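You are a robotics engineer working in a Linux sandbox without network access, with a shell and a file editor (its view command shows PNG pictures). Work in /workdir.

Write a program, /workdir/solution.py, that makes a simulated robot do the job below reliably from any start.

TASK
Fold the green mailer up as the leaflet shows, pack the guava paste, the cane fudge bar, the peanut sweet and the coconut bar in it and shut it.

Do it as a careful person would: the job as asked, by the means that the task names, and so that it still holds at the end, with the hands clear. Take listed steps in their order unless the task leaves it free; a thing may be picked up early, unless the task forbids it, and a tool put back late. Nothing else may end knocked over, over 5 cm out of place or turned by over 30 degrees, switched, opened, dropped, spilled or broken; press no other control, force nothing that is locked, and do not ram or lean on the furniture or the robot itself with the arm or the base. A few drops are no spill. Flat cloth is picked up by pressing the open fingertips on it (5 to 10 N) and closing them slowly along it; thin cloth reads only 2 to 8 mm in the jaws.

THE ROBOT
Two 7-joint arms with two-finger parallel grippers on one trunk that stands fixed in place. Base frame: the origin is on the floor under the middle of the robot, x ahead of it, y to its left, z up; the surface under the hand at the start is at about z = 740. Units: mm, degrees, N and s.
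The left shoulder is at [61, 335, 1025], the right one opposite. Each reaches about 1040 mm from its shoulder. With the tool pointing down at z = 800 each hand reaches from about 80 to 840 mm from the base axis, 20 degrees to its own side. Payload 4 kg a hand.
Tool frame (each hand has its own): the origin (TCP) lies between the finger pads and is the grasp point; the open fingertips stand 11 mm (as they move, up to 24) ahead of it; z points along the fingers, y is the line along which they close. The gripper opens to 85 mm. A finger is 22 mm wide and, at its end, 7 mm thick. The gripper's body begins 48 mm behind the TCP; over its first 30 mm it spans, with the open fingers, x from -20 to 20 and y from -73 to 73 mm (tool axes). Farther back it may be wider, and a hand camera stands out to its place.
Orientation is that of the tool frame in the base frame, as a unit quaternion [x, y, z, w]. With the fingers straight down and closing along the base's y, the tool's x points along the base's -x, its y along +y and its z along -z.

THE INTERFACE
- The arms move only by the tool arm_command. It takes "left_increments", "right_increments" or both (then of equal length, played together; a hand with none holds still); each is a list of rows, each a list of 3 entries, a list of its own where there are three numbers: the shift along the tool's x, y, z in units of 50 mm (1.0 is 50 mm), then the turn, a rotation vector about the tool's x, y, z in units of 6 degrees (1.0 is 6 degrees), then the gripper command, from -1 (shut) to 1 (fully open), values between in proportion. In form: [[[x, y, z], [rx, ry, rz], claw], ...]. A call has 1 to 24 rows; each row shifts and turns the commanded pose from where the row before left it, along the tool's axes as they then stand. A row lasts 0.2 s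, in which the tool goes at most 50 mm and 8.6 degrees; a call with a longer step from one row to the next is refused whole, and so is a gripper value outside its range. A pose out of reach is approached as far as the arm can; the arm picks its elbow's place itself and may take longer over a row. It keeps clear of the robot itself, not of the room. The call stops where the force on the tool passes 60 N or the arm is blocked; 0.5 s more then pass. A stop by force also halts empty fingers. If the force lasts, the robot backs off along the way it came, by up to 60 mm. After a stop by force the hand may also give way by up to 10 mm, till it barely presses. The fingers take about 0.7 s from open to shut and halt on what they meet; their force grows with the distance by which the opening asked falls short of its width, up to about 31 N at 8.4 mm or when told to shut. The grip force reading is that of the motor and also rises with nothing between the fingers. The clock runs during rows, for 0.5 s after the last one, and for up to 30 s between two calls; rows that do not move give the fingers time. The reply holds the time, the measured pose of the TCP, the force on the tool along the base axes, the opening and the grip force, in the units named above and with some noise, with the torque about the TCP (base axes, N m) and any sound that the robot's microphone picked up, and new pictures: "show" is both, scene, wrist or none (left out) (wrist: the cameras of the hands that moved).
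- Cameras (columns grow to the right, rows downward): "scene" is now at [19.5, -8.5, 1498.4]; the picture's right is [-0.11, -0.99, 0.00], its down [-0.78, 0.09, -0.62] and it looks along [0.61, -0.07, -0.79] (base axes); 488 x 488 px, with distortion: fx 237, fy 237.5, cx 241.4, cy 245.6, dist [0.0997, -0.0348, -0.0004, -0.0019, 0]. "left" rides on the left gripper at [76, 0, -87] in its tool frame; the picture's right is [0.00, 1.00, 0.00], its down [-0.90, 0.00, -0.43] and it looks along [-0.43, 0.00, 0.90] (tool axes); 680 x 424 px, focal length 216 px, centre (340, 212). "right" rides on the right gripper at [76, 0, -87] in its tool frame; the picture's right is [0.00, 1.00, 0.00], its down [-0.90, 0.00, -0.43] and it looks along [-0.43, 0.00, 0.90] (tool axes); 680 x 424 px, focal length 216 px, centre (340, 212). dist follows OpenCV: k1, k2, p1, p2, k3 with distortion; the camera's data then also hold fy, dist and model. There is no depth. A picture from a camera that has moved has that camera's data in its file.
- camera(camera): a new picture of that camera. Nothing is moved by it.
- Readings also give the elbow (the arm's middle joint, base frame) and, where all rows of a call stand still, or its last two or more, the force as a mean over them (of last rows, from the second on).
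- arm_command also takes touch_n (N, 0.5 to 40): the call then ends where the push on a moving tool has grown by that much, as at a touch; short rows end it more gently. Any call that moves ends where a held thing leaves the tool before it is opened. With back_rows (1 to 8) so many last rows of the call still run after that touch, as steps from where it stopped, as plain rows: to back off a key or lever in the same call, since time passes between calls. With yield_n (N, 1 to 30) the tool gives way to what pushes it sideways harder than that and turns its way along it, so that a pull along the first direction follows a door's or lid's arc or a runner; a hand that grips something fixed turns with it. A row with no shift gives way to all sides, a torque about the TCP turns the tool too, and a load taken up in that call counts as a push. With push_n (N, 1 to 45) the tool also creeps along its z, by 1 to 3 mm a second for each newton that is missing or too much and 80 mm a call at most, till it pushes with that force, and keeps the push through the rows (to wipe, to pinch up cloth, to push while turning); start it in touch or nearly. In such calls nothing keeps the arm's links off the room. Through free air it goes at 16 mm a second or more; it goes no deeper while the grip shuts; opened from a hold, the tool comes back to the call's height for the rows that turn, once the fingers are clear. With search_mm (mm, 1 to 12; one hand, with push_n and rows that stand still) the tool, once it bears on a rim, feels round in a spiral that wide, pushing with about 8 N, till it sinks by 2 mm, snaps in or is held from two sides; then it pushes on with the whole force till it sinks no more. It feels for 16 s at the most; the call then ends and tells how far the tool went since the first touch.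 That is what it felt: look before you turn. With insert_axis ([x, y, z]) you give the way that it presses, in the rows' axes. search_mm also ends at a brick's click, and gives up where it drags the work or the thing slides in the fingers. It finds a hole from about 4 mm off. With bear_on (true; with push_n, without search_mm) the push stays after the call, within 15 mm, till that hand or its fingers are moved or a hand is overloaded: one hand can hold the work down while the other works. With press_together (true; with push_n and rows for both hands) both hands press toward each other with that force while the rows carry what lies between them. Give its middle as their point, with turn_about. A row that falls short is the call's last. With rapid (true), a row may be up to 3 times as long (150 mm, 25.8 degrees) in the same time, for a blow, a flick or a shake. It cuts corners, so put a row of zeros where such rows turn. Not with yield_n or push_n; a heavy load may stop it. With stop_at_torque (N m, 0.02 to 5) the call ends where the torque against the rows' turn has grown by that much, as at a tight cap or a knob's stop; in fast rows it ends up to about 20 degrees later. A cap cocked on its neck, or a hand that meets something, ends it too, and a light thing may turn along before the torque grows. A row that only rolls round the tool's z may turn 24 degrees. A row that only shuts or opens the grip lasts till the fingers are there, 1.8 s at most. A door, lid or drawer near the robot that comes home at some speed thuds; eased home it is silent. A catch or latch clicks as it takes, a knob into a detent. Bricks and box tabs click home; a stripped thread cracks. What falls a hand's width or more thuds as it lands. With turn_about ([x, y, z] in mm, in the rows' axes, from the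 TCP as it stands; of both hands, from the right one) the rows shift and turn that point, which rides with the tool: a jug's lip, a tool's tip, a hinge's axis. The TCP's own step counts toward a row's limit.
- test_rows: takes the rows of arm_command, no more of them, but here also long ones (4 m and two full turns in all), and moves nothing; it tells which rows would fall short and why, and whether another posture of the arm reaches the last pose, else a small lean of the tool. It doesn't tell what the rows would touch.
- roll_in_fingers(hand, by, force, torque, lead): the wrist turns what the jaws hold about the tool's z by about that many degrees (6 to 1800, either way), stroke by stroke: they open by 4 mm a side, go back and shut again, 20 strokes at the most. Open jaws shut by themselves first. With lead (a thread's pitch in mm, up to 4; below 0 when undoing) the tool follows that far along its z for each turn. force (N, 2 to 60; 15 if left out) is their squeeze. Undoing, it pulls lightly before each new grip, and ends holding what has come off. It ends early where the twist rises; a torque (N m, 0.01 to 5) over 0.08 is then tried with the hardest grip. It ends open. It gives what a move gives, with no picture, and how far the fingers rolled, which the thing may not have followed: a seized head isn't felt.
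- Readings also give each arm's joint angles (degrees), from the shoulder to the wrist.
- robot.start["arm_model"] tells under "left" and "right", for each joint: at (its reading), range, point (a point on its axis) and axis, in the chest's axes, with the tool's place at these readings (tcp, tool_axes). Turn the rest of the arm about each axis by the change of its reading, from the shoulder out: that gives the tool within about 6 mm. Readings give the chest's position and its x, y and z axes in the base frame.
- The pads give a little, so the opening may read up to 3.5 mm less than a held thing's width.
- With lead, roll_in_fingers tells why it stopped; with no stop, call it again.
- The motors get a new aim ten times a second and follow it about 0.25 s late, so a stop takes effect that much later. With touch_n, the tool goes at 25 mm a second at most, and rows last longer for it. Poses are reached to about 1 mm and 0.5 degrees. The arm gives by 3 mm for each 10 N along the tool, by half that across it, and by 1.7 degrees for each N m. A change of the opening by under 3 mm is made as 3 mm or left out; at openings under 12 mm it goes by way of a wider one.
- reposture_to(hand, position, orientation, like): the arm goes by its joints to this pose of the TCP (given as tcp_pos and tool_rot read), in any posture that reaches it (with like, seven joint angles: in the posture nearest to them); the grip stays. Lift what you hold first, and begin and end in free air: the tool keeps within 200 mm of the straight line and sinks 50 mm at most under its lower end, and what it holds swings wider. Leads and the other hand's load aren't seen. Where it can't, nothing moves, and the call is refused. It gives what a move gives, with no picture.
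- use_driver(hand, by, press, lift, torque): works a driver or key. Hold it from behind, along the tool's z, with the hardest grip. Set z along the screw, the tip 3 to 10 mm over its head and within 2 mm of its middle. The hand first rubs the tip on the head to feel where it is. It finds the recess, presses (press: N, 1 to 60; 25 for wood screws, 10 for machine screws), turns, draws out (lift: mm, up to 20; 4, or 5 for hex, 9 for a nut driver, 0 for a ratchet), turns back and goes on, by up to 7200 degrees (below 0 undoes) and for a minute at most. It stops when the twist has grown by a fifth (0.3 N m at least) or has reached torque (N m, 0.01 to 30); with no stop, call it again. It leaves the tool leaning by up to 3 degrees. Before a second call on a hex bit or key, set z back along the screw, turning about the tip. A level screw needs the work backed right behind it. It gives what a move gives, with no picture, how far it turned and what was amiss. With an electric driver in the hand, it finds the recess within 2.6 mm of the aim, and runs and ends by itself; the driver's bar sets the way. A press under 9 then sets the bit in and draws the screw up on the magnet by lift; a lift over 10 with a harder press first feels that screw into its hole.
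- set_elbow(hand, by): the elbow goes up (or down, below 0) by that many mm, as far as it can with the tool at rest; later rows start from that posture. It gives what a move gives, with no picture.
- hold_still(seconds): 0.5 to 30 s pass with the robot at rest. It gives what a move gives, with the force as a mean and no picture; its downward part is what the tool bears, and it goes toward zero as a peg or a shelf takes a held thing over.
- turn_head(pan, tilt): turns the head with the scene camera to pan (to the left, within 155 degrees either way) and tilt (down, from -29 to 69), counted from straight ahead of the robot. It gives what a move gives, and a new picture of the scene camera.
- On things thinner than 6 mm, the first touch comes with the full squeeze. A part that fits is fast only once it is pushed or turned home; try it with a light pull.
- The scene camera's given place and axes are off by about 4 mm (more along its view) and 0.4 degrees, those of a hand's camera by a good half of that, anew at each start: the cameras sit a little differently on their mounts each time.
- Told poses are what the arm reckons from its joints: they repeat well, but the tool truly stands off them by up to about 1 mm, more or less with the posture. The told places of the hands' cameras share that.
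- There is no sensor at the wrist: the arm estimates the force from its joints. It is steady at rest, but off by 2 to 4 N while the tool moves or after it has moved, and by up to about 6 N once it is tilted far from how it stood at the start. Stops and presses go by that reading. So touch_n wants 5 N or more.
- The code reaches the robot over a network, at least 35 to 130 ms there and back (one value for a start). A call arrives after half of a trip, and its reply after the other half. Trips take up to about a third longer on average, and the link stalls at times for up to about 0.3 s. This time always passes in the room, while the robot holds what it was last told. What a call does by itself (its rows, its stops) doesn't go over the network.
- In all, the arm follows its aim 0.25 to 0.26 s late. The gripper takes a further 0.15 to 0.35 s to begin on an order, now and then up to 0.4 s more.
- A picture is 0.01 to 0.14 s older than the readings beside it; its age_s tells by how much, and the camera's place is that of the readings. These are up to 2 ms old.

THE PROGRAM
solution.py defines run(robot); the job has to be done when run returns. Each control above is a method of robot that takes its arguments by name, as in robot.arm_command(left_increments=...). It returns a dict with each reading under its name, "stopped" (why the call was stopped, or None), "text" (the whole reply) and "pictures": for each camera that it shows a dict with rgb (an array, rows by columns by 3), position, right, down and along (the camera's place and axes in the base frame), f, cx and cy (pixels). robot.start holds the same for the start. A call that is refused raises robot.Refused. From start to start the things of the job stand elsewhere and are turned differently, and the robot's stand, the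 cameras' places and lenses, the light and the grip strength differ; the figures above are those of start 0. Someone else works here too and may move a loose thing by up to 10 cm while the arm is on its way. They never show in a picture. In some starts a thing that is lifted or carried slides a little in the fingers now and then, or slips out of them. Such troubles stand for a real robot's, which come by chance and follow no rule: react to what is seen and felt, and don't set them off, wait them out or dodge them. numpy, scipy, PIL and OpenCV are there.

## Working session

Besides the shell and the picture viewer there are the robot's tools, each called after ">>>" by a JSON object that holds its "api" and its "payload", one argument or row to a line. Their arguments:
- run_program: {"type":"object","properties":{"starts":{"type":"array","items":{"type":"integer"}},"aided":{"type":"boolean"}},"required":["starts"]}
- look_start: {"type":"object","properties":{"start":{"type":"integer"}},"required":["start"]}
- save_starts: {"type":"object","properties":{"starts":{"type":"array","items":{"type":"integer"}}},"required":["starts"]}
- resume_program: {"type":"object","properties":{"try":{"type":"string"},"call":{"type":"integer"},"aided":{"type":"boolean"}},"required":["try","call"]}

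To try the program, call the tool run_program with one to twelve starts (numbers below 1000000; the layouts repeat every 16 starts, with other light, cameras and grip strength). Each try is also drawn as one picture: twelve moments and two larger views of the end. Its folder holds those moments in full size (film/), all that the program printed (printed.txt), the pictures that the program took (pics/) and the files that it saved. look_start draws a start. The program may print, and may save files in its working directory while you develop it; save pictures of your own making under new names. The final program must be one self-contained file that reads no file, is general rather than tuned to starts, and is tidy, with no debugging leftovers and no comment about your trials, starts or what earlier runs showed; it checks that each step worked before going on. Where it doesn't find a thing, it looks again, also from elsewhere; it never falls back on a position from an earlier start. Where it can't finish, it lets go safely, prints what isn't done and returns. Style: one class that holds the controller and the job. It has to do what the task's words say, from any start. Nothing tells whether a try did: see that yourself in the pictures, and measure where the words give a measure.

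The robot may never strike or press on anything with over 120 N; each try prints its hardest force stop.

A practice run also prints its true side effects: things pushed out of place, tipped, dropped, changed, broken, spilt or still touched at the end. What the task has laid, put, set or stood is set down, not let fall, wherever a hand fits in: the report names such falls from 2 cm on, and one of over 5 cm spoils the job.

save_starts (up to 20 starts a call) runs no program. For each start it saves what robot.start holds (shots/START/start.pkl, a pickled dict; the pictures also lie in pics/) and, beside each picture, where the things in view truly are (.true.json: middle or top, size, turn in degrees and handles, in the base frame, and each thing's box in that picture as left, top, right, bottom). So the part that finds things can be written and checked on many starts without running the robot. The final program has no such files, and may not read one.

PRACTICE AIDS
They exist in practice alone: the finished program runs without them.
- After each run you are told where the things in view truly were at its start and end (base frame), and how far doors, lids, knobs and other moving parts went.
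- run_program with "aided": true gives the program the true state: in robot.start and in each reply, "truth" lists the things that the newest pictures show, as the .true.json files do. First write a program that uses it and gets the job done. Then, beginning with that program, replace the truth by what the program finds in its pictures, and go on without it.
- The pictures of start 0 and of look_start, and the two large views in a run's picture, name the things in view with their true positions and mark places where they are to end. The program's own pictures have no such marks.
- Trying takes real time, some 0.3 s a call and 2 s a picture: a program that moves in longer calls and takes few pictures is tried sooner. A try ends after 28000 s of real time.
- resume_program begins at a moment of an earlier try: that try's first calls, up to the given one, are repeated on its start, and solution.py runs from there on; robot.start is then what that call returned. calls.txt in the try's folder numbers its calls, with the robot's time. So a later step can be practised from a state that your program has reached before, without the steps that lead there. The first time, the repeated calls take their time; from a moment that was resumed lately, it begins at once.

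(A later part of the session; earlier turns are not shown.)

>>> {"api": "run_program", "payload": {
  "starts": [182,183,184,185,186,187,188,189,190,191,192,193]
}}

```text
start 182: the program ran to its end; ended at 734 s after 483 calls; force stops 0; side effects: none; picture: runs/058_start182/film.png
truly, at the start (base frame, mm): green mailer middle [649.0, -67.0, 741.0], turned 57.0 degrees; guava paste middle [517.0, 295.0, 750.0], turned 157.0 degrees; green mailer inside top [646.0, -64.0, 743.0], turned 57.0 degrees; cane fudge bar middle [653.0, 260.0, 750.0], turned 170.0 degrees; peanut sweet middle [700.0, -321.0, 749.0], turned -152.0 degrees; coconut bar middle [478.0, -285.0, 749.0], turned 4.0 degrees; green mailer left inner wall middle [548.0, -223.0, 741.0], turned to 0.0 degrees (shut 90.0, open 0.0); green mailer left wall top middle [565.0, -197.0, 741.0], turned to 0.0 degrees (shut 90.0, open 0.0); green mailer left back ear middle [519.0, -118.0, 741.0], turned to 0.0 degrees (shut 90.0, open 0.0); green mailer left outer wall middle [582.0, -169.0, 741.0], turned to -0.0 degrees (shut 90.0, open 0.0); green mailer left lid wing middle [454.0, -63.0, 741.0], turned to 0.0 degrees (shut 90.0, open 0.0); green mailer left front ear middle [656.0, -206.0, 741.0], turned to -0.0 degrees (shut 90.0, open 0.0); green mailer right lid wing middle [566.0, 110.0, 741.0], turned to 0.0 degrees (shut 90.0, open 0.0); green mailer back wall middle [579.0, -21.0, 741.0], turned to -0.0 degrees (shut 90.0, open 0.0); green mailer tuck flap middle [446.0, 65.0, 741.0], turned to -0.0 degrees (shut 90.0, open 0.0); green mailer lid middle [511.0, 23.0, 741.0], turned to -0.0 degrees (shut 90.0, open 0.0)
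truly, at the end (base frame, mm): green mailer right wall top middle [596.0, -90.0, 799.0], turned to 92.6 degrees (shut 90.0, open 0.0); green mailer left wall top middle [591.0, 91.0, 799.0], turned to 91.8 degrees (shut 90.0, open 0.0); green mailer right outer wall middle [596.0, -93.0, 771.0], turned to 89.5 degrees (shut 90.0, open 0.0); green mailer left outer wall middle [591.0, 94.0, 771.0], turned to 89.5 degrees (shut 90.0, open 0.0); green mailer right lid wing middle [596.0, -82.0, 776.0], turned to 88.9 degrees (shut 90.0, open 0.0); green mailer left lid wing middle [592.0, 83.0, 776.0], turned to 88.9 degrees (shut 90.0, open 0.0); green mailer right inner wall middle [596.0, -86.0, 771.0], turned to 86.7 degrees (shut 90.0, open 0.0); green mailer left inner wall middle [591.0, 87.0, 771.0], turned to 87.5 degrees (shut 90.0, open 0.0); green mailer lid middle [594.0, 0.0, 797.0], turned to 91.5 degrees (shut 90.0, open 0.0); green mailer back wall middle [647.0, 2.0, 771.0], turned to 91.0 degrees (shut 90.0, open 0.0); green mailer front wall middle [539.0, -1.0, 770.0], turned to 89.3 degrees (shut 90.0, open 0.0); green mailer tuck flap middle [542.0, -1.0, 769.0], turned to 88.1 degrees (shut 90.0, open 0.0); leaflet middle [953.0, -98.0, 873.0], turned -92.0 degrees; clothes brush middle [560.0, -620.0, 755.0], turned -82.0 degrees
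truly, parts that move: green mailer left inner wall turns from 90 (shut) to 0 (open) degrees: 0 at the start, 0 to 108.6 on the way, 87.5 at the end; green mailer left wall top turns from 90 (shut) to 0 (open) degrees: 0 at the start, 0 to 97 on the way, 91.8 at the end; green mailer left back ear turns from 90 (shut) to 0 (open) degrees: 0 at the start, -26.7 to 169.3 on the way, 89.5 at the end; green mailer left outer wall turns from 90 (shut) to 0 (open) degrees: -0 at the start, -0 to 90.6 on the way, 89.5 at the end; green mailer left lid wing turns from 90 (shut) to 0 (open) degrees: 0 at the start, -0.4 to 92.4 on the way, 88.9 at the end; green mailer left front ear turns from 90 (shut) to 0 (open) degrees: -0 at the start, -24.2 to 171.6 on the way, 89.5 at the end; green mailer right lid wing turns from 90 (shut) to 0 (open) degrees: 0 at the start, 0 to 92.9 on the way, 88.9 at the end; green mailer back wall turns from 90 (shut) to 0 (open) degrees: -0 at the start, -0.3 to 145.9 on the way, 91 at the end
The mailer is folded, packed and shut.

start 183: the program ran to its end; ended at 668 s after 370 calls; force stops 0; side effects: none; picture: runs/058_start183/film.png
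truly, at the start (base frame, mm): green mailer middle [572.0, -114.0, 741.0], turned -75.0 degrees; guava paste middle [535.0, 185.0, 750.0], turned -59.0 degrees; green mailer inside top [576.0, -113.0, 743.0], turned -75.0 degrees; cane fudge bar middle [714.0, 202.0, 750.0], turned 14.0 degrees; peanut sweet middle [520.0, -349.0, 749.0], turned -44.0 degrees; coconut bar middle [773.0, -356.0, 749.0], turned -69.0 degrees; green mailer right front ear middle [523.0, -245.0, 741.0], turned to -0.0 degrees (shut 90.0, open 0.0); green mailer right inner wall middle [621.0, -294.0, 741.0], turned to 0.0 degrees (shut 90.0, open 0.0); green mailer right wall top middle [613.0, -264.0, 741.0], turned to 0.0 degrees (shut 90.0, open 0.0); green mailer right outer wall middle [604.0, -232.0, 741.0], turned to -0.0 degrees (shut 90.0, open 0.0); green mailer left inner wall middle [523.0, 66.0, 741.0], turned to 0.0 degrees (shut 90.0, open 0.0); green mailer left wall top middle [531.0, 35.0, 741.0], turned to 0.0 degrees (shut 90.0, open 0.0); green mailer front wall middle [492.0, -136.0, 741.0], turned to 0.0 degrees (shut 90.0, open 0.0); green mailer right back ear middle [681.0, -202.0, 741.0], turned to 0.0 degrees (shut 90.0, open 0.0); green mailer left front ear middle [463.0, -26.0, 741.0], turned to -0.0 degrees (shut 90.0, open 0.0); green mailer left outer wall middle [540.0, 4.0, 741.0], turned to -0.0 degrees (shut 90.0, open 0.0)
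truly, at the end (base frame, mm): green mailer left wall top middle [593.0, 92.0, 800.0], turned to 89.0 degrees (shut 90.0, open 0.0); green mailer right wall top middle [599.0, -88.0, 800.0], turned to 88.6 degrees (shut 90.0, open 0.0); green mailer left outer wall middle [592.0, 96.0, 771.0], turned to 89.5 degrees (shut 90.0, open 0.0); green mailer right outer wall middle [599.0, -91.0, 771.0], turned to 89.5 degrees (shut 90.0, open 0.0); green mailer left lid wing middle [594.0, 84.0, 776.0], turned to 88.9 degrees (shut 90.0, open 0.0); green mailer right lid wing middle [600.0, -80.0, 776.0], turned to 88.9 degrees (shut 90.0, open 0.0); green mailer left inner wall middle [593.0, 88.0, 771.0], turned to 90.3 degrees (shut 90.0, open 0.0); green mailer right inner wall middle [599.0, -84.0, 771.0], turned to 90.7 degrees (shut 90.0, open 0.0); green mailer lid middle [596.0, 2.0, 797.0], turned to 91.5 degrees (shut 90.0, open 0.0); green mailer back wall middle [649.0, 4.0, 771.0], turned to 91.0 degrees (shut 90.0, open 0.0); green mailer front wall middle [542.0, 0.0, 770.0], turned to 89.3 degrees (shut 90.0, open 0.0); green mailer tuck flap middle [545.0, 0.0, 769.0], turned to 88.0 degrees (shut 90.0, open 0.0); leaflet middle [956.0, -212.0, 873.0], turned -93.0 degrees
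truly, parts that move: green mailer right front ear turns from 90 (shut) to 0 (open) degrees: -0 at the start, -24.6 to 171.5 on the way, 89.5 at the end; green mailer right inner wall turns from 90 (shut) to 0 (open) degrees: 0 at the start, 0 to 108.4 on the way, 90.7 at the end; green mailer right wall top turns from 90 (shut) to 0 (open) degrees: 0 at the start, 0 to 99.2 on the way, 88.6 at the end; green mailer right outer wall turns from 90 (shut) to 0 (open) degrees: -0 at the start, -0 to 90.4 on the way, 89.5 at the end; green mailer left inner wall turns from 90 (shut) to 0 (open) degrees: 0 at the start, 0 to 108.8 on the way, 90.3 at the end; green mailer left wall top turns from 90 (shut) to 0 (open) degrees: 0 at the start, 0 to 96.7 on the way, 89 at the end; green mailer front wall turns from 90 (shut) to 0 (open) degrees: 0 at the start, -2.8 to 145.1 on the way, 89.3 at the end; green mailer right back ear turns from 90 (shut) to 0 (open) degrees: 0 at the start, -27.8 to 169 on the way, 89.5 at the end
The mailer is folded, packed and shut.

start 184: the program ran to its end; ended at 811 s after 489 calls; force stops 0; side effects: none; picture: runs/058_start184/film.png
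truly, at the start (base frame, mm): green mailer middle [578.0, -11.0, 741.0], turned -53.0 degrees; guava paste middle [803.0, 299.0, 750.0], turned -64.0 degrees; green mailer inside top [582.0, -8.0, 743.0], turned -53.0 degrees; cane fudge bar middle [596.0, 225.0, 750.0], turned 68.0 degrees; peanut sweet middle [599.0, -327.0, 749.0], turned 136.0 degrees; coconut bar middle [471.0, -269.0, 749.0], turned -103.0 degrees; green mailer right front ear middle [581.0, -151.0, 741.0], turned to -0.0 degrees (shut 90.0, open 0.0); green mailer front wall middle [512.0, -60.0, 741.0], turned to 0.0 degrees (shut 90.0, open 0.0); green mailer right outer wall middle [652.0, -109.0, 741.0], turned to -0.0 degrees (shut 90.0, open 0.0); green mailer right wall top middle [671.0, -135.0, 741.0], turned to 0.0 degrees (shut 90.0, open 0.0); green mailer right inner wall middle [690.0, -160.0, 741.0], turned to 0.0 degrees (shut 90.0, open 0.0); green mailer left inner wall middle [467.0, 139.0, 741.0], turned to 0.0 degrees (shut 90.0, open 0.0); green mailer left wall top middle [486.0, 113.0, 741.0], turned to 0.0 degrees (shut 90.0, open 0.0); green mailer left outer wall middle [505.0, 87.0, 741.0], turned to -0.0 degrees (shut 90.0, open 0.0); green mailer left front ear middle [445.0, 32.0, 741.0], turned to -0.0 degrees (shut 90.0, open 0.0); green mailer right back ear middle [712.0, -53.0, 741.0], turned to 0.0 degrees (shut 90.0, open 0.0)
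truly, at the end (base frame, mm): green mailer left wall top middle [590.0, 91.0, 799.0], turned to 91.5 degrees (shut 90.0, open 0.0); green mailer right wall top middle [596.0, -89.0, 800.0], turned to 89.8 degrees (shut 90.0, open 0.0); green mailer left outer wall middle [590.0, 95.0, 771.0], turned to 89.5 degrees (shut 90.0, open 0.0); green mailer right outer wall middle [596.0, -92.0, 771.0], turned to 89.5 degrees (shut 90.0, open 0.0); green mailer left lid wing middle [591.0, 83.0, 776.0], turned to 88.9 degrees (shut 90.0, open 0.0); green mailer right lid wing middle [597.0, -81.0, 776.0], turned to 88.9 degrees (shut 90.0, open 0.0); green mailer left inner wall middle [590.0, 87.0, 771.0], turned to 87.8 degrees (shut 90.0, open 0.0); green mailer right inner wall middle [596.0, -85.0, 771.0], turned to 89.5 degrees (shut 90.0, open 0.0); green mailer lid middle [594.0, 1.0, 797.0], turned to 91.5 degrees (shut 90.0, open 0.0); green mailer back wall middle [647.0, 3.0, 771.0], turned to 91.0 degrees (shut 90.0, open 0.0); green mailer front wall middle [539.0, -1.0, 770.0], turned to 89.3 degrees (shut 90.0, open 0.0); green mailer tuck flap middle [542.0, -1.0, 769.0], turned to 88.0 degrees (shut 90.0, open 0.0); clothes brush middle [560.0, -620.0, 755.0], turned -82.0 degrees
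truly, parts that move: green mailer right front ear turns from 90 (shut) to 0 (open) degrees: -0 at the start, -27.1 to 170.5 on the way, 89.5 at the end; green mailer front wall turns from 90 (shut) to 0 (open) degrees: 0 at the start, -2.8 to 146 on the way, 89.3 at the end; green mailer right outer wall turns from 90 (shut) to 0 (open) degrees: -0 at the start, -0 to 90.4 on the way, 89.5 at the end; green mailer right wall top turns from 90 (shut) to 0 (open) degrees: 0 at the start, 0 to 99.1 on the way, 89.8 at the end; green mailer right inner wall turns from 90 (shut) to 0 (open) degrees: 0 at the start, 0 to 109.1 on the way, 89.5 at the end; green mailer left inner wall turns from 90 (shut) to 0 (open) degrees: 0 at the start, 0 to 108.5 on the way, 87.8 at the end; green mailer left wall top turns from 90 (shut) to 0 (open) degrees: 0 at the start, 0 to 94.5 on the way, 91.5 at the end; green mailer left outer wall turns from 90 (shut) to 0 (open) degrees: -0 at the start, -0 to 90.5 on the way, 89.5 at the end
The mailer is folded, packed and shut.

start 185: the program ran to its end; ended at 677 s after 395 calls; force stops 0; side effects: none; picture: runs/058_start185/film.png
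truly, at the start (base frame, mm): green mailer middle [582.0, 45.0, 741.0], turned -85.0 degrees; guava paste middle [639.0, 301.0, 750.0], turned -105.0 degrees; green mailer inside top [586.0, 46.0, 743.0], turned -85.0 degrees; cane fudge bar middle [461.0, 252.0, 750.0], turned 164.0 degrees; peanut sweet middle [744.0, -169.0, 749.0], turned -25.0 degrees; coconut bar middle [766.0, -373.0, 749.0], turned 6.0 degrees; green mailer left front ear middle [491.0, 152.0, 741.0], turned to -0.0 degrees (shut 90.0, open 0.0); green mailer left wall top middle [570.0, 200.0, 741.0], turned to 0.0 degrees (shut 90.0, open 0.0); green mailer left inner wall middle [567.0, 231.0, 741.0], turned to 0.0 degrees (shut 90.0, open 0.0); green mailer left outer wall middle [572.0, 167.0, 741.0], turned to -0.0 degrees (shut 90.0, open 0.0); green mailer left back ear middle [654.0, 165.0, 741.0], turned to 0.0 degrees (shut 90.0, open 0.0); green mailer front wall middle [499.0, 39.0, 741.0], turned to 0.0 degrees (shut 90.0, open 0.0); green mailer right inner wall middle [597.0, -141.0, 741.0], turned to 0.0 degrees (shut 90.0, open 0.0); green mailer right front ear middle [509.0, -74.0, 741.0], turned to -0.0 degrees (shut 90.0, open 0.0); green mailer right wall top middle [594.0, -109.0, 741.0], turned to 0.0 degrees (shut 90.0, open 0.0); green mailer right outer wall middle [592.0, -77.0, 741.0], turned to -0.0 degrees (shut 90.0, open 0.0)
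truly, at the end (base frame, mm): green mailer left wall top middle [591.0, 92.0, 800.0], turned to 88.4 degrees (shut 90.0, open 0.0); green mailer right wall top middle [598.0, -88.0, 799.0], turned to 90.8 degrees (shut 90.0, open 0.0); green mailer left outer wall middle [591.0, 95.0, 771.0], turned to 89.5 degrees (shut 90.0, open 0.0); green mailer right outer wall middle [598.0, -92.0, 771.0], turned to 89.5 degrees (shut 90.0, open 0.0); green mailer left lid wing middle [592.0, 84.0, 776.0], turned to 88.9 degrees (shut 90.0, open 0.0); green mailer right lid wing middle [599.0, -81.0, 776.0], turned to 88.9 degrees (shut 90.0, open 0.0); green mailer left inner wall middle [591.0, 88.0, 771.0], turned to 90.9 degrees (shut 90.0, open 0.0); green mailer right inner wall middle [598.0, -85.0, 771.0], turned to 88.5 degrees (shut 90.0, open 0.0); green mailer lid middle [595.0, 2.0, 797.0], turned to 91.5 degrees (shut 90.0, open 0.0); green mailer back wall middle [648.0, 4.0, 771.0], turned to 91.0 degrees (shut 90.0, open 0.0); green mailer front wall middle [540.0, 0.0, 770.0], turned to 89.3 degrees (shut 90.0, open 0.0); green mailer tuck flap middle [543.0, 0.0, 769.0], turned to 88.0 degrees (shut 90.0, open 0.0); leaflet middle [951.0, -74.0, 873.0], turned -88.0 degrees
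truly, parts that move: green mailer left front ear turns from 90 (shut) to 0 (open) degrees: -0 at the start, -27.9 to 170.7 on the way, 89.5 at the end; green mailer left wall top turns from 90 (shut) to 0 (open) degrees: 0 at the start, 0 to 95.5 on the way, 88.4 at the end; green mailer left inner wall turns from 90 (shut) to 0 (open) degrees: 0 at the start, 0 to 109.1 on the way, 90.9 at the end; green mailer left outer wall turns from 90 (shut) to 0 (open) degrees: -0 at the start, -0 to 90.5 on the way, 89.5 at the end; green mailer left back ear turns from 90 (shut) to 0 (open) degrees: 0 at the start, -25.8 to 168.2 on the way, 89.5 at the end; green mailer front wall turns from 90 (shut) to 0 (open) degrees: 0 at the start, -2.8 to 146.6 on the way, 89.3 at the end; green mailer right inner wall turns from 90 (shut) to 0 (open) degrees: 0 at the start, 0 to 109.5 on the way, 88.5 at the end; green mailer right front ear turns from 90 (shut) to 0 (open) degrees: -0 at the start, -27.9 to 170 on the way, 89.5 at the end
The mailer is folded, packed and shut.

start 186: the program ran to its end; ended at 645 s after 346 calls; force stops 0; side effects: none; picture: runs/058_start186/film.png
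truly, at the start (base frame, mm): green mailer middle [569.0, -45.0, 741.0], turned -87.0 degrees; guava paste middle [524.0, 336.0, 750.0], turned -89.0 degrees; green mailer inside top [573.0, -44.0, 743.0], turned -87.0 degrees; cane fudge bar middle [772.0, 323.0, 750.0], turned -90.0 degrees; peanut sweet middle [505.0, -361.0, 749.0], turned 149.0 degrees; coconut bar middle [772.0, -266.0, 749.0], turned 136.0 degrees; green mailer left inner wall middle [559.0, 142.0, 741.0], turned to 0.0 degrees (shut 90.0, open 0.0); green mailer left wall top middle [561.0, 110.0, 741.0], turned to 0.0 degrees (shut 90.0, open 0.0); green mailer right front ear middle [494.0, -163.0, 741.0], turned to -0.0 degrees (shut 90.0, open 0.0); green mailer right inner wall middle [580.0, -231.0, 741.0], turned to 0.0 degrees (shut 90.0, open 0.0); green mailer right wall top middle [578.0, -199.0, 741.0], turned to 0.0 degrees (shut 90.0, open 0.0); green mailer left front ear middle [482.0, 64.0, 741.0], turned to -0.0 degrees (shut 90.0, open 0.0); green mailer left outer wall middle [563.0, 78.0, 741.0], turned to -0.0 degrees (shut 90.0, open 0.0); green mailer right outer wall middle [576.0, -167.0, 741.0], turned to -0.0 degrees (shut 90.0, open 0.0); green mailer left back ear middle [645.0, 73.0, 741.0], turned to 0.0 degrees (shut 90.0, open 0.0); green mailer right back ear middle [657.0, -154.0, 741.0], turned to 0.0 degrees (shut 90.0, open 0.0)
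truly, at the end (base frame, mm): green mailer left wall top middle [592.0, 89.0, 800.0], turned to 87.7 degrees (shut 90.0, open 0.0); green mailer right wall top middle [598.0, -91.0, 800.0], turned to 90.0 degrees (shut 90.0, open 0.0); green mailer left outer wall middle [592.0, 92.0, 771.0], turned to 89.5 degrees (shut 90.0, open 0.0); green mailer right outer wall middle [599.0, -95.0, 771.0], turned to 89.5 degrees (shut 90.0, open 0.0); green mailer left lid wing middle [593.0, 81.0, 776.0], turned to 88.9 degrees (shut 90.0, open 0.0); green mailer right lid wing middle [599.0, -83.0, 776.0], turned to 88.9 degrees (shut 90.0, open 0.0); green mailer left inner wall middle [592.0, 85.0, 771.0], turned to 91.6 degrees (shut 90.0, open 0.0); green mailer right inner wall middle [598.0, -87.0, 771.0], turned to 89.3 degrees (shut 90.0, open 0.0); green mailer lid middle [596.0, -1.0, 797.0], turned to 91.5 degrees (shut 90.0, open 0.0); green mailer back wall middle [649.0, 1.0, 771.0], turned to 91.0 degrees (shut 90.0, open 0.0); green mailer front wall middle [541.0, -3.0, 770.0], turned to 89.3 degrees (shut 90.0, open 0.0); green mailer tuck flap middle [544.0, -3.0, 769.0], turned to 88.1 degrees (shut 90.0, open 0.0); clothes brush middle [560.0, -620.0, 755.0], turned -82.0 degrees
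truly, parts that move: green mailer left inner wall turns from 90 (shut) to 0 (open) degrees: 0 at the start, 0 to 108.6 on the way, 91.6 at the end; green mailer left wall top turns from 90 (shut) to 0 (open) degrees: 0 at the start, 0 to 97.4 on the way, 87.7 at the end; green mailer right front ear turns from 90 (shut) to 0 (open) degrees: -0 at the start, -27.9 to 171.5 on the way, 89.5 at the end; green mailer right inner wall turns from 90 (shut) to 0 (open) degrees: 0 at the start, 0 to 108.3 on the way, 89.3 at the end; green mailer right wall top turns from 90 (shut) to 0 (open) degrees: 0 at the start, 0 to 98.8 on the way, 90 at the end; green mailer left front ear turns from 90 (shut) to 0 (open) degrees: -0 at the start, -27.9 to 171.8 on the way, 89.5 at the end; green mailer left outer wall turns from 90 (shut) to 0 (open) degrees: -0 at the start, -0 to 90.5 on the way, 89.5 at the end; green mailer right outer wall turns from 90 (shut) to 0 (open) degrees: -0 at the start, -0 to 90.4 on the way, 89.5 at the end
The mailer is folded, packed and shut.

start 187: the program ran to its end; ended at 896 s after 593 calls; force stops 0; side effects: none; picture: runs/058_start187/film.png
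truly, at the start (base frame, mm): green mailer middle [570.0, -106.0, 741.0], turned -111.0 degrees; guava paste middle [833.0, 140.0, 750.0], turned -118.0 degrees; green mailer inside top [574.0, -107.0, 743.0], turned -111.0 degrees; cane fudge bar middle [632.0, 192.0, 750.0], turned -99.0 degrees; peanut sweet middle [635.0, -471.0, 749.0], turned -76.0 degrees; coconut bar middle [829.0, -419.0, 749.0], turned 19.0 degrees; green mailer right inner wall middle [503.0, -280.0, 741.0], turned to 0.0 degrees (shut 90.0, open 0.0); green mailer right wall top middle [514.0, -250.0, 741.0], turned to 0.0 degrees (shut 90.0, open 0.0); green mailer left front ear middle [535.0, 30.0, 741.0], turned to -0.0 degrees (shut 90.0, open 0.0); green mailer right back ear middle [605.0, -241.0, 741.0], turned to 0.0 degrees (shut 90.0, open 0.0); green mailer right outer wall middle [526.0, -220.0, 741.0], turned to -0.0 degrees (shut 90.0, open 0.0); green mailer left wall top middle [626.0, 39.0, 741.0], turned to 0.0 degrees (shut 90.0, open 0.0); green mailer left inner wall middle [638.0, 68.0, 741.0], turned to 0.0 degrees (shut 90.0, open 0.0); green mailer left outer wall middle [615.0, 8.0, 741.0], turned to -0.0 degrees (shut 90.0, open 0.0); green mailer right lid wing middle [687.0, -262.0, 741.0], turned to 0.0 degrees (shut 90.0, open 0.0); green mailer front wall middle [493.0, -76.0, 741.0], turned to 0.0 degrees (shut 90.0, open 0.0)
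truly, at the end (base frame, mm): green mailer left wall top middle [590.0, 88.0, 800.0], turned to 89.4 degrees (shut 90.0, open 0.0); green mailer right wall top middle [594.0, -93.0, 800.0], turned to 90.2 degrees (shut 90.0, open 0.0); green mailer left outer wall middle [590.0, 91.0, 771.0], turned to 89.5 degrees (shut 90.0, open 0.0); green mailer right outer wall middle [594.0, -96.0, 771.0], turned to 89.5 degrees (shut 90.0, open 0.0); green mailer left lid wing middle [591.0, 80.0, 776.0], turned to 88.9 degrees (shut 90.0, open 0.0); green mailer left inner wall middle [590.0, 84.0, 771.0], turned to 89.9 degrees (shut 90.0, open 0.0); green mailer right lid wing middle [594.0, -85.0, 776.0], turned to 88.9 degrees (shut 90.0, open 0.0); green mailer right inner wall middle [593.0, -89.0, 771.0], turned to 89.1 degrees (shut 90.0, open 0.0); green mailer lid middle [592.0, -2.0, 797.0], turned to 91.5 degrees (shut 90.0, open 0.0); green mailer front wall middle [537.0, -4.0, 770.0], turned to 89.3 degrees (shut 90.0, open 0.0); green mailer back wall middle [645.0, -1.0, 771.0], turned to 91.0 degrees (shut 90.0, open 0.0); green mailer tuck flap middle [540.0, -3.0, 769.0], turned to 88.0 degrees (shut 90.0, open 0.0)
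truly, parts that move: green mailer right inner wall turns from 90 (shut) to 0 (open) degrees: 0 at the start, 0 to 106.4 on the way, 89.1 at the end; green mailer right wall top turns from 90 (shut) to 0 (open) degrees: 0 at the start, 0 to 98.9 on the way, 90.2 at the end; green mailer left front ear turns from 90 (shut) to 0 (open) degrees: -0 at the start, -21.2 to 172 on the way, 89.5 at the end; green mailer right back ear turns from 90 (shut) to 0 (open) degrees: 0 at the start, -27.9 to 168 on the way, 89.5 at the end; green mailer right outer wall turns from 90 (shut) to 0 (open) degrees: -0 at the start, -11.8 to 90.4 on the way, 89.5 at the end; green mailer left wall top turns from 90 (shut) to 0 (open) degrees: 0 at the start, 0 to 97.4 on the way, 89.4 at the end; green mailer left inner wall turns from 90 (shut) to 0 (open) degrees: 0 at the start, 0 to 109 on the way, 89.9 at the end; green mailer left outer wall turns from 90 (shut) to 0 (open) degrees: -0 at the start, -0 to 90.6 on the way, 89.5 at the end
Trouble in raising the back wall: the back wall does not stand
Trouble in clearing the hands: a pose is out of reach
The mailer is folded, packed and shut.

start 188: the program ran to its end; ended at 714 s after 470 calls; force stops 0; side effects: none; picture: runs/058_start188/film.png
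truly, at the start (base frame, mm): green mailer middle [676.0, -17.0, 741.0], turned 64.0 degrees; guava paste middle [493.0, 349.0, 750.0], turned -164.0 degrees; green mailer inside top [672.0, -15.0, 743.0], turned 64.0 degrees; cane fudge bar middle [612.0, 362.0, 750.0], turned -180.0 degrees; peanut sweet middle [726.0, -359.0, 749.0], turned -144.0 degrees; coconut bar middle [580.0, -304.0, 749.0], turned 105.0 degrees; green mailer left inner wall middle [594.0, -185.0, 741.0], turned to 0.0 degrees (shut 90.0, open 0.0); green mailer left back ear middle [553.0, -84.0, 741.0], turned to 0.0 degrees (shut 90.0, open 0.0); green mailer left wall top middle [608.0, -157.0, 741.0], turned to 0.0 degrees (shut 90.0, open 0.0); green mailer left outer wall middle [622.0, -127.0, 741.0], turned to -0.0 degrees (shut 90.0, open 0.0); green mailer left lid wing middle [482.0, -38.0, 741.0], turned to 0.0 degrees (shut 90.0, open 0.0); green mailer left front ear middle [700.0, -155.0, 741.0], turned to -0.0 degrees (shut 90.0, open 0.0); green mailer back wall middle [601.0, 19.0, 741.0], turned to -0.0 degrees (shut 90.0, open 0.0); green mailer right lid wing middle [572.0, 148.0, 741.0], turned to 0.0 degrees (shut 90.0, open 0.0); green mailer lid middle [528.0, 54.0, 741.0], turned to -0.0 degrees (shut 90.0, open 0.0); green mailer tuck flap middle [458.0, 88.0, 741.0], turned to -0.0 degrees (shut 90.0, open 0.0)
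truly, at the end (base frame, mm): green mailer left wall top middle [591.0, 93.0, 800.0], turned to 87.6 degrees (shut 90.0, open 0.0); green mailer right wall top middle [595.0, -87.0, 799.0], turned to 91.4 degrees (shut 90.0, open 0.0); green mailer left outer wall middle [591.0, 96.0, 771.0], turned to 89.5 degrees (shut 90.0, open 0.0); green mailer right outer wall middle [595.0, -91.0, 771.0], turned to 89.5 degrees (shut 90.0, open 0.0); green mailer left lid wing middle [592.0, 85.0, 776.0], turned to 88.9 degrees (shut 90.0, open 0.0); green mailer right lid wing middle [596.0, -80.0, 776.0], turned to 88.9 degrees (shut 90.0, open 0.0); green mailer left inner wall middle [592.0, 89.0, 771.0], turned to 91.7 degrees (shut 90.0, open 0.0); green mailer right inner wall middle [595.0, -84.0, 771.0], turned to 87.9 degrees (shut 90.0, open 0.0); green mailer lid middle [594.0, 3.0, 797.0], turned to 91.5 degrees (shut 90.0, open 0.0); green mailer back wall middle [647.0, 4.0, 771.0], turned to 91.0 degrees (shut 90.0, open 0.0); green mailer front wall middle [539.0, 2.0, 770.0], turned to 89.3 degrees (shut 90.0, open 0.0); green mailer tuck flap middle [542.0, 2.0, 769.0], turned to 88.0 degrees (shut 90.0, open 0.0)
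truly, parts that move: green mailer left inner wall turns from 90 (shut) to 0 (open) degrees: 0 at the start, 0 to 108.5 on the way, 91.7 at the end; green mailer left back ear turns from 90 (shut) to 0 (open) degrees: 0 at the start, -27.9 to 167.8 on the way, 89.5 at the end; green mailer left wall top turns from 90 (shut) to 0 (open) degrees: 0 at the start, 0 to 97.8 on the way, 87.6 at the end; green mailer left outer wall turns from 90 (shut) to 0 (open) degrees: -0 at the start, -0 to 90.5 on the way, 89.5 at the end; green mailer left lid wing turns from 90 (shut) to 0 (open) degrees: 0 at the start, -0.3 to 92.5 on the way, 88.9 at the end; green mailer left front ear turns from 90 (shut) to 0 (open) degrees: -0 at the start, -26.1 to 172 on the way, 89.5 at the end; green mailer back wall turns from 90 (shut) to 0 (open) degrees: -0 at the start, -0.2 to 146.9 on the way, 91 at the end; green mailer right lid wing turns from 90 (shut) to 0 (open) degrees: 0 at the start, 0 to 92.3 on the way, 88.9 at the end
The mailer is folded, packed and shut.

start 189: the program ran to its end; ended at 625 s after 376 calls; force stops 0; side effects: none; picture: runs/058_start189/film.png
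truly, at the start (base frame, mm): green mailer middle [543.0, -45.0, 741.0], turned -76.0 degrees; guava paste middle [697.0, 325.0, 750.0], turned 16.0 degrees; green mailer inside top [546.0, -44.0, 743.0], turned -76.0 degrees; cane fudge bar middle [565.0, 278.0, 750.0], turned 42.0 degrees; peanut sweet middle [735.0, -254.0, 749.0], turned 109.0 degrees; coconut bar middle [631.0, -357.0, 749.0], turned 172.0 degrees; green mailer right inner wall middle [587.0, -226.0, 741.0], turned to 0.0 degrees (shut 90.0, open 0.0); green mailer right wall top middle [580.0, -195.0, 741.0], turned to 0.0 degrees (shut 90.0, open 0.0); green mailer right outer wall middle [572.0, -164.0, 741.0], turned to -0.0 degrees (shut 90.0, open 0.0); green mailer right front ear middle [491.0, -175.0, 741.0], turned to -0.0 degrees (shut 90.0, open 0.0); green mailer left inner wall middle [498.0, 136.0, 741.0], turned to 0.0 degrees (shut 90.0, open 0.0); green mailer right back ear middle [649.0, -135.0, 741.0], turned to 0.0 degrees (shut 90.0, open 0.0); green mailer left wall top middle [505.0, 106.0, 741.0], turned to 0.0 degrees (shut 90.0, open 0.0); green mailer left outer wall middle [513.0, 74.0, 741.0], turned to -0.0 degrees (shut 90.0, open 0.0); green mailer left back ear middle [594.0, 85.0, 741.0], turned to 0.0 degrees (shut 90.0, open 0.0); green mailer front wall middle [462.0, -65.0, 741.0], turned to 0.0 degrees (shut 90.0, open 0.0)
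truly, at the end (base frame, mm): green mailer left wall top middle [591.0, 87.0, 799.0], turned to 92.5 degrees (shut 90.0, open 0.0); green mailer right wall top middle [597.0, -93.0, 799.0], turned to 93.5 degrees (shut 90.0, open 0.0); green mailer left outer wall middle [591.0, 91.0, 771.0], turned to 89.5 degrees (shut 90.0, open 0.0); green mailer right outer wall middle [597.0, -96.0, 771.0], turned to 89.5 degrees (shut 90.0, open 0.0); green mailer left lid wing middle [593.0, 80.0, 776.0], turned to 88.9 degrees (shut 90.0, open 0.0); green mailer right lid wing middle [597.0, -85.0, 776.0], turned to 88.9 degrees (shut 90.0, open 0.0); green mailer left inner wall middle [592.0, 83.0, 771.0], turned to 86.8 degrees (shut 90.0, open 0.0); green mailer right inner wall middle [596.0, -89.0, 771.0], turned to 85.8 degrees (shut 90.0, open 0.0); green mailer lid middle [595.0, -3.0, 798.0], turned to 91.4 degrees (shut 90.0, open 0.0); green mailer back wall middle [648.0, -1.0, 771.0], turned to 90.7 degrees (shut 90.0, open 0.0); green mailer tuck flap middle [543.0, -4.0, 770.0], turned to 88.0 degrees (shut 90.0, open 0.0); green mailer front wall middle [539.0, -4.0, 770.0], turned to 88.9 degrees (shut 90.0, open 0.0); clothes brush middle [560.0, -620.0, 755.0], turned -82.0 degrees; leaflet middle [952.0, -51.0, 873.0], turned -86.0 degrees
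truly, parts that move: green mailer right inner wall turns from 90 (shut) to 0 (open) degrees: 0 at the start, 0 to 107.3 on the way, 85.8 at the end; green mailer right wall top turns from 90 (shut) to 0 (open) degrees: 0 at the start, 0 to 99.1 on the way, 93.5 at the end; green mailer right outer wall turns from 90 (shut) to 0 (open) degrees: -0 at the start, -0 to 90.4 on the way, 89.5 at the end; green mailer right front ear turns from 90 (shut) to 0 (open) degrees: -0 at the start, -24.9 to 172 on the way, 89.5 at the end; green mailer left inner wall turns from 90 (shut) to 0 (open) degrees: 0 at the start, 0 to 109.3 on the way, 86.8 at the end; green mailer right back ear turns from 90 (shut) to 0 (open) degrees: 0 at the start, -27.7 to 168.5 on the way, 89.5 at the end; green mailer left wall top turns from 90 (shut) to 0 (open) degrees: 0 at the start, 0 to 96.8 on the way, 92.5 at the end; green mailer left outer wall turns from 90 (shut) to 0 (open) degrees: -0 at the start, -0 to 90.5 on the way, 89.5 at the end
The mailer is folded, packed and shut.

start 190: the program ran to its end; ended at 657 s after 365 calls; force stops 0; side effects: none; picture: runs/058_start190/film.png
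truly, at the start (base frame, mm): green mailer middle [588.0, -120.0, 741.0], turned -85.0 degrees; guava paste middle [763.0, 356.0, 750.0], turned 135.0 degrees; green mailer inside top [592.0, -120.0, 743.0], turned -85.0 degrees; cane fudge bar middle [690.0, 219.0, 750.0], turned 77.0 degrees; peanut sweet middle [570.0, -425.0, 749.0], turned -34.0 degrees; coconut bar middle [772.0, -330.0, 749.0], turned -166.0 degrees; green mailer left inner wall middle [572.0, 66.0, 741.0], turned to 0.0 degrees (shut 90.0, open 0.0); green mailer left wall top middle [575.0, 34.0, 741.0], turned to 0.0 degrees (shut 90.0, open 0.0); green mailer left outer wall middle [577.0, 2.0, 741.0], turned to -0.0 degrees (shut 90.0, open 0.0); green mailer left front ear middle [497.0, -14.0, 741.0], turned to -0.0 degrees (shut 90.0, open 0.0); green mailer right front ear middle [516.0, -240.0, 741.0], turned to -0.0 degrees (shut 90.0, open 0.0); green mailer front wall middle [505.0, -127.0, 741.0], turned to 0.0 degrees (shut 90.0, open 0.0); green mailer right outer wall middle [598.0, -242.0, 741.0], turned to -0.0 degrees (shut 90.0, open 0.0); green mailer right wall top middle [600.0, -274.0, 741.0], turned to 0.0 degrees (shut 90.0, open 0.0); green mailer left back ear middle [660.0, 0.0, 741.0], turned to 0.0 degrees (shut 90.0, open 0.0); green mailer right inner wall middle [603.0, -306.0, 741.0], turned to 0.0 degrees (shut 90.0, open 0.0)
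truly, at the end (base frame, mm): green mailer right wall top middle [597.0, -88.0, 799.0], turned to 93.3 degrees (shut 90.0, open 0.0); green mailer left wall top middle [590.0, 92.0, 800.0], turned to 89.3 degrees (shut 90.0, open 0.0); green mailer right outer wall middle [597.0, -92.0, 771.0], turned to 89.5 degrees (shut 90.0, open 0.0); green mailer right lid wing middle [597.0, -81.0, 776.0], turned to 88.9 degrees (shut 90.0, open 0.0); green mailer left outer wall middle [590.0, 95.0, 771.0], turned to 89.5 degrees (shut 90.0, open 0.0); green mailer right inner wall middle [597.0, -85.0, 771.0], turned to 86.0 degrees (shut 90.0, open 0.0); green mailer left lid wing middle [591.0, 84.0, 776.0], turned to 88.9 degrees (shut 90.0, open 0.0); green mailer left inner wall middle [590.0, 88.0, 771.0], turned to 90.0 degrees (shut 90.0, open 0.0); green mailer lid middle [594.0, 2.0, 797.0], turned to 91.5 degrees (shut 90.0, open 0.0); green mailer back wall middle [647.0, 4.0, 771.0], turned to 91.0 degrees (shut 90.0, open 0.0); green mailer front wall middle [539.0, 0.0, 770.0], turned to 89.3 degrees (shut 90.0, open 0.0); green mailer tuck flap middle [542.0, 0.0, 769.0], turned to 88.0 degrees (shut 90.0, open 0.0)
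truly, parts that move: green mailer left inner wall turns from 90 (shut) to 0 (open) degrees: 0 at the start, 0 to 109.3 on the way, 90 at the end; green mailer left wall top turns from 90 (shut) to 0 (open) degrees: 0 at the start, 0 to 96.6 on the way, 89.3 at the end; green mailer left outer wall turns from 90 (shut) to 0 (open) degrees: -0 at the start, -0 to 90.5 on the way, 89.5 at the end; green mailer left front ear turns from 90 (shut) to 0 (open) degrees: -0 at the start, -21.4 to 169.7 on the way, 89.5 at the end; green mailer right front ear turns from 90 (shut) to 0 (open) degrees: -0 at the start, -21.4 to 169.6 on the way, 89.5 at the end; green mailer front wall turns from 90 (shut) to 0 (open) degrees: 0 at the start, -2.9 to 144 on the way, 89.3 at the end; green mailer right outer wall turns from 90 (shut) to 0 (open) degrees: -0 at the start, -0 to 90.4 on the way, 89.5 at the end; green mailer right wall top turns from 90 (shut) to 0 (open) degrees: 0 at the start, 0 to 98.4 on the way, 93.3 at the end
The mailer is folded, packed and shut.

start 191: the program ran to its end; ended at 719 s after 422 calls; force stops 0; side effects: none; picture: runs/058_start191/film.png
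truly, at the start (base frame, mm): green mailer middle [541.0, 6.0, 741.0], turned -79.0 degrees; guava paste middle [537.0, 399.0, 750.0], turned -30.0 degrees; green mailer inside top [545.0, 7.0, 743.0], turned -79.0 degrees; cane fudge bar middle [763.0, 331.0, 750.0], turned 125.0 degrees; peanut sweet middle [688.0, -266.0, 749.0], turned -7.0 degrees; coconut bar middle [482.0, -349.0, 749.0], turned 2.0 degrees; green mailer right inner wall middle [577.0, -177.0, 741.0], turned to 0.0 degrees (shut 90.0, open 0.0); green mailer right front ear middle [483.0, -121.0, 741.0], turned to -0.0 degrees (shut 90.0, open 0.0); green mailer right wall top middle [571.0, -146.0, 741.0], turned to 0.0 degrees (shut 90.0, open 0.0); green mailer right outer wall middle [564.0, -114.0, 741.0], turned to -0.0 degrees (shut 90.0, open 0.0); green mailer right back ear middle [643.0, -90.0, 741.0], turned to 0.0 degrees (shut 90.0, open 0.0); green mailer left inner wall middle [505.0, 189.0, 741.0], turned to 0.0 degrees (shut 90.0, open 0.0); green mailer front wall middle [460.0, -10.0, 741.0], turned to 0.0 degrees (shut 90.0, open 0.0); green mailer left wall top middle [511.0, 158.0, 741.0], turned to 0.0 degrees (shut 90.0, open 0.0); green mailer left outer wall middle [518.0, 126.0, 741.0], turned to -0.0 degrees (shut 90.0, open 0.0); green mailer left front ear middle [439.0, 102.0, 741.0], turned to -0.0 degrees (shut 90.0, open 0.0)
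truly, at the end (base frame, mm): green mailer right wall top middle [598.0, -92.0, 799.0], turned to 90.9 degrees (shut 90.0, open 0.0); green mailer left wall top middle [592.0, 88.0, 799.0], turned to 91.5 degrees (shut 90.0, open 0.0); green mailer right outer wall middle [598.0, -96.0, 771.0], turned to 89.5 degrees (shut 90.0, open 0.0); green mailer left outer wall middle [592.0, 91.0, 771.0], turned to 89.5 degrees (shut 90.0, open 0.0); green mailer right lid wing middle [598.0, -84.0, 776.0], turned to 88.9 degrees (shut 90.0, open 0.0); green mailer left lid wing middle [593.0, 80.0, 776.0], turned to 88.9 degrees (shut 90.0, open 0.0); green mailer right inner wall middle [598.0, -88.0, 771.0], turned to 88.4 degrees (shut 90.0, open 0.0); green mailer left inner wall middle [592.0, 84.0, 771.0], turned to 87.8 degrees (shut 90.0, open 0.0); green mailer lid middle [595.0, -2.0, 797.0], turned to 91.5 degrees (shut 90.0, open 0.0); green mailer back wall middle [648.0, 0.0, 771.0], turned to 91.0 degrees (shut 90.0, open 0.0); green mailer front wall middle [541.0, -4.0, 770.0], turned to 89.3 degrees (shut 90.0, open 0.0); green mailer tuck flap middle [544.0, -4.0, 769.0], turned to 88.0 degrees (shut 90.0, open 0.0); clothes brush middle [560.0, -620.0, 755.0], turned -82.0 degrees
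truly, parts that move: green mailer right inner wall turns from 90 (shut) to 0 (open) degrees: 0 at the start, 0 to 109 on the way, 88.4 at the end; green mailer right front ear turns from 90 (shut) to 0 (open) degrees: -0 at the start, -26.1 to 171.8 on the way, 89.5 at the end; green mailer right wall top turns from 90 (shut) to 0 (open) degrees: 0 at the start, 0 to 98.6 on the way, 90.9 at the end; green mailer right outer wall turns from 90 (shut) to 0 (open) degrees: -0 at the start, -0 to 90.4 on the way, 89.5 at the end; green mailer right back ear turns from 90 (shut) to 0 (open) degrees: 0 at the start, -26.9 to 168.1 on the way, 89.5 at the end; green mailer left inner wall turns from 90 (shut) to 0 (open) degrees: 0 at the start, 0 to 109.2 on the way, 87.8 at the end; green mailer front wall turns from 90 (shut) to 0 (open) degrees: 0 at the start, -2.8 to 145.7 on the way, 89.3 at the end; green mailer left wall top turns from 90 (shut) to 0 (open) degrees: 0 at the start, 0 to 96.4 on the way, 91.5 at the end
The mailer is folded, packed and shut.

start 192: the program ran to its end; ended at 683 s after 443 calls; force stops 0; side effects: none; picture: runs/058_start192/film.png
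truly, at the start (base frame, mm): green mailer middle [631.0, -127.0, 741.0], turned 7.0 degrees; guava paste middle [753.0, 183.0, 750.0], turned -165.0 degrees; green mailer inside top [630.0, -123.0, 743.0], turned 7.0 degrees; cane fudge bar middle [512.0, 288.0, 750.0], turned -14.0 degrees; peanut sweet middle [563.0, -464.0, 749.0], turned 140.0 degrees; coconut bar middle [684.0, -409.0, 749.0], turned 142.0 degrees; green mailer tuck flap middle [599.0, 113.0, 741.0], turned to -0.0 degrees (shut 90.0, open 0.0); green mailer left lid wing middle [507.0, 23.0, 741.0], turned to 0.0 degrees (shut 90.0, open 0.0); green mailer lid middle [610.0, 36.0, 741.0], turned to -0.0 degrees (shut 90.0, open 0.0); green mailer left front ear middle [529.0, -223.0, 741.0], turned to -0.0 degrees (shut 90.0, open 0.0); green mailer front wall middle [642.0, -209.0, 741.0], turned to 0.0 degrees (shut 90.0, open 0.0); green mailer left outer wall middle [510.0, -143.0, 741.0], turned to -0.0 degrees (shut 90.0, open 0.0); green mailer left wall top middle [477.0, -147.0, 741.0], turned to 0.0 degrees (shut 90.0, open 0.0); green mailer left back ear middle [508.0, -61.0, 741.0], turned to 0.0 degrees (shut 90.0, open 0.0); green mailer left inner wall middle [446.0, -151.0, 741.0], turned to 0.0 degrees (shut 90.0, open 0.0); green mailer back wall middle [620.0, -45.0, 741.0], turned to -0.0 degrees (shut 90.0, open 0.0)
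truly, at the end (base frame, mm): green mailer left wall top middle [588.0, 90.0, 800.0], turned to 87.3 degrees (shut 90.0, open 0.0); green mailer right wall top middle [599.0, -90.0, 800.0], turned to 88.5 degrees (shut 90.0, open 0.0); green mailer left outer wall middle [588.0, 93.0, 771.0], turned to 89.5 degrees (shut 90.0, open 0.0); green mailer right outer wall middle [599.0, -94.0, 771.0], turned to 89.5 degrees (shut 90.0, open 0.0); green mailer left lid wing middle [590.0, 82.0, 777.0], turned to 88.9 degrees (shut 90.0, open 0.0); green mailer right lid wing middle [599.0, -83.0, 777.0], turned to 88.9 degrees (shut 90.0, open 0.0); green mailer left inner wall middle [588.0, 86.0, 771.0], turned to 92.0 degrees (shut 90.0, open 0.0); green mailer right inner wall middle [598.0, -87.0, 771.0], turned to 90.8 degrees (shut 90.0, open 0.0); green mailer lid middle [594.0, 0.0, 798.0], turned to 91.4 degrees (shut 90.0, open 0.0); green mailer tuck flap middle [542.0, -3.0, 771.0], turned to 88.0 degrees (shut 90.0, open 0.0); green mailer back wall middle [647.0, 3.0, 771.0], turned to 90.4 degrees (shut 90.0, open 0.0); green mailer front wall middle [539.0, -4.0, 770.0], turned to 88.9 degrees (shut 90.0, open 0.0); leaflet middle [959.0, -110.0, 873.0], turned -90.0 degrees
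truly, parts that move: green mailer tuck flap turns from 90 (shut) to 0 (open) degrees: -0 at the start, -1.5 to 112 on the way, 88 at the end; green mailer left lid wing turns from 90 (shut) to 0 (open) degrees: 0 at the start, -0.5 to 93.3 on the way, 88.9 at the end; green mailer lid turns from 90 (shut) to 0 (open) degrees: -0 at the start, -10.9 to 91.5 on the way, 91.4 at the end; green mailer left front ear turns from 90 (shut) to 0 (open) degrees: -0 at the start, -27.9 to 171.5 on the way, 89.5 at the end; green mailer front wall turns from 90 (shut) to 0 (open) degrees: 0 at the start, -2.8 to 146.3 on the way, 88.9 at the end; green mailer left outer wall turns from 90 (shut) to 0 (open) degrees: -0 at the start, -0 to 90.5 on the way, 89.5 at the end; green mailer left wall top turns from 90 (shut) to 0 (open) degrees: 0 at the start, 0 to 97.8 on the way, 87.3 at the end; green mailer left back ear turns from 90 (shut) to 0 (open) degrees: 0 at the start, -27.9 to 167.8 on the way, 89.5 at the end
The mailer is folded, packed and shut.

start 193: the program ran to its end; ended at 739 s after 425 calls; force stops 0; side effects: none; picture: runs/058_start193/film.png
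truly, at the start (base frame, mm): green mailer middle [523.0, 14.0, 741.0], turned -86.0 degrees; guava paste middle [560.0, 278.0, 750.0], turned 100.0 degrees; green mailer inside top [527.0, 14.0, 743.0], turned -86.0 degrees; cane fudge bar middle [724.0, 351.0, 750.0], turned 107.0 degrees; peanut sweet middle [515.0, -383.0, 749.0], turned 11.0 degrees; coconut bar middle [612.0, -312.0, 749.0], turned -70.0 degrees; green mailer left inner wall middle [509.0, 200.0, 741.0], turned to 0.0 degrees (shut 90.0, open 0.0); green mailer left wall top middle [511.0, 168.0, 741.0], turned to 0.0 degrees (shut 90.0, open 0.0); green mailer left outer wall middle [514.0, 136.0, 741.0], turned to -0.0 degrees (shut 90.0, open 0.0); green mailer left front ear middle [433.0, 121.0, 741.0], turned to -0.0 degrees (shut 90.0, open 0.0); green mailer left back ear middle [596.0, 133.0, 741.0], turned to 0.0 degrees (shut 90.0, open 0.0); green mailer left lid wing middle [680.0, 129.0, 741.0], turned to 0.0 degrees (shut 90.0, open 0.0); green mailer right inner wall middle [537.0, -172.0, 741.0], turned to 0.0 degrees (shut 90.0, open 0.0); green mailer front wall middle [440.0, 8.0, 741.0], turned to 0.0 degrees (shut 90.0, open 0.0); green mailer right wall top middle [535.0, -141.0, 741.0], turned to 0.0 degrees (shut 90.0, open 0.0); green mailer back wall middle [606.0, 20.0, 741.0], turned to -0.0 degrees (shut 90.0, open 0.0)
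truly, at the end (base frame, mm): green mailer right wall top middle [595.0, -88.0, 799.0], turned to 93.2 degrees (shut 90.0, open 0.0); green mailer left wall top middle [587.0, 92.0, 800.0], turned to 85.2 degrees (shut 90.0, open 0.0); green mailer right outer wall middle [595.0, -92.0, 771.0], turned to 89.5 degrees (shut 90.0, open 0.0); green mailer left outer wall middle [586.0, 95.0, 771.0], turned to 89.5 degrees (shut 90.0, open 0.0); green mailer right lid wing middle [596.0, -80.0, 777.0], turned to 88.9 degrees (shut 90.0, open 0.0); green mailer left lid wing middle [588.0, 84.0, 777.0], turned to 88.9 degrees (shut 90.0, open 0.0); green mailer right inner wall middle [595.0, -84.0, 771.0], turned to 86.1 degrees (shut 90.0, open 0.0); green mailer left inner wall middle [587.0, 88.0, 772.0], turned to 94.1 degrees (shut 90.0, open 0.0); green mailer lid middle [592.0, 2.0, 798.0], turned to 91.4 degrees (shut 90.0, open 0.0); green mailer back wall middle [644.0, 4.0, 771.0], turned to 90.5 degrees (shut 90.0, open 0.0); green mailer tuck flap middle [540.0, 0.0, 770.0], turned to 88.0 degrees (shut 90.0, open 0.0); green mailer front wall middle [536.0, -1.0, 770.0], turned to 89.1 degrees (shut 90.0, open 0.0)
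truly, parts that move: green mailer left inner wall turns from 90 (shut) to 0 (open) degrees: 0 at the start, 0 to 108.7 on the way, 94.1 at the end; green mailer left wall top turns from 90 (shut) to 0 (open) degrees: 0 at the start, 0 to 96.1 on the way, 85.2 at the end; green mailer left outer wall turns from 90 (shut) to 0 (open) degrees: -0 at the start, -0 to 90.5 on the way, 89.5 at the end; green mailer left front ear turns from 90 (shut) to 0 (open) degrees: -0 at the start, -27 to 170.9 on the way, 89.5 at the end; green mailer left back ear turns from 90 (shut) to 0 (open) degrees: 0 at the start, -27 to 169.2 on the way, 89.5 at the end; green mailer left lid wing turns from 90 (shut) to 0 (open) degrees: 0 at the start, -0.6 to 92.7 on the way, 88.9 at the end; green mailer right inner wall turns from 90 (shut) to 0 (open) degrees: 0 at the start, 0 to 107.1 on the way, 86.1 at the end; green mailer front wall turns from 90 (shut) to 0 (open) degrees: 0 at the start, -3 to 146 on the way, 89.1 at the end
The mailer is folded, packed and shut.
```

```bash
cd /workdir && cmp solution.py tmp/solution_057.py && echo same && python3 tmp/mont33.py 058; ls tmp/m_058*; cat tmp/mont33.py; for d in runs/058_start*; do echo $d; cat $d/printed.txt; done
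```

```text
same
runs/058_start182 cs/468_right.png (680, 424)
runs/058_start183 cs/358_right.png (680, 424)
runs/058_start184 cs/477_right.png (680, 424)
runs/058_start185 cs/385_right.png (680, 424)
runs/058_start186 cs/334_right.png (680, 424)
runs/058_start187 cs/578_right.png (680, 424)
runs/058_start188 cs/455_right.png (680, 424)
runs/058_start189 cs/358_right.png (680, 424)
runs/058_start190 cs/353_right.png (680, 424)
runs/058_start191 cs/410_right.png (680, 424)
runs/058_start192 cs/420_right.png (680, 424)
runs/058_start193 cs/406_right.png (680, 424)
runs/058_start182 cs/508_right.png (680, 424)
runs/058_start183 cs/398_right.png (680, 424)
runs/058_start184 cs/516_right.png (680, 424)
runs/058_start185 cs/425_right.png (680, 424)
runs/058_start186 cs/374_right.png (680, 424)
runs/058_start187 cs/617_right.png (680, 424)
runs/058_start188 cs/495_right.png (680, 424)
runs/058_start189 cs/405_right.png (680, 424)
runs/058_start190 cs/393_right.png (680, 424)
runs/058_start191 cs/450_right.png (680, 424)
runs/058_start192 cs/466_right.png (680, 424)
runs/058_start193 cs/452_right.png (680, 424)
tmp/m_058_after.png
tmp/m_058_before.png
import sys,glob,os
from PIL import Image, ImageDraw
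run=sys.argv[1]
ds=sorted(glob.glob(f'runs/{run}_start*'))
for tag,idx in (('before',-2),('after',-1)):
    W,H=420,330
    M=Image.new('RGB',(W*4,H*((len(ds)+3)//4)))
    for i,d in enumerate(ds):
        fs=sorted(glob.glob(d+'/pics/*_right.png'),key=lambda f:int(os.path.basename(f).split('_')[0]))
        im=Image.open(fs[idx]).convert('RGB')
        print(d,fs[idx][-16:],im.size)
        im=im.crop((130,0,550,330))
        ImageDraw.Draw(im).text((5,5),d.split('start')[1],fill=(255,0,0))
        M.paste(im,(W*(i%4),H*(i//4)))
    M.save(f'tmp/m_{run}_{tag}.png')
runs/058_start182
The mailer is folded, packed and shut.
runs/058_start183
The mailer is folded, packed and shut.
runs/058_start184
The mailer is folded, packed and shut.
runs/058_start185
The mailer is folded, packed and shut.
runs/058_start186
The mailer is folded, packed and shut.
runs/058_start187
Trouble in raising the back wall: the back wall does not stand
Trouble in clearing the hands: a pose is out of reach
The mailer is folded, packed and shut.
runs/058_start188
The mailer is folded, packed and shut.
runs/058_start189
The mailer is folded, packed and shut.
runs/058_start190
The mailer is folded, packed and shut.
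runs/058_start191
The mailer is folded, packed and shut.
runs/058_start192
The mailer is folded, packed and shut.
runs/058_start193
The mailer is folded, packed and shut.
```

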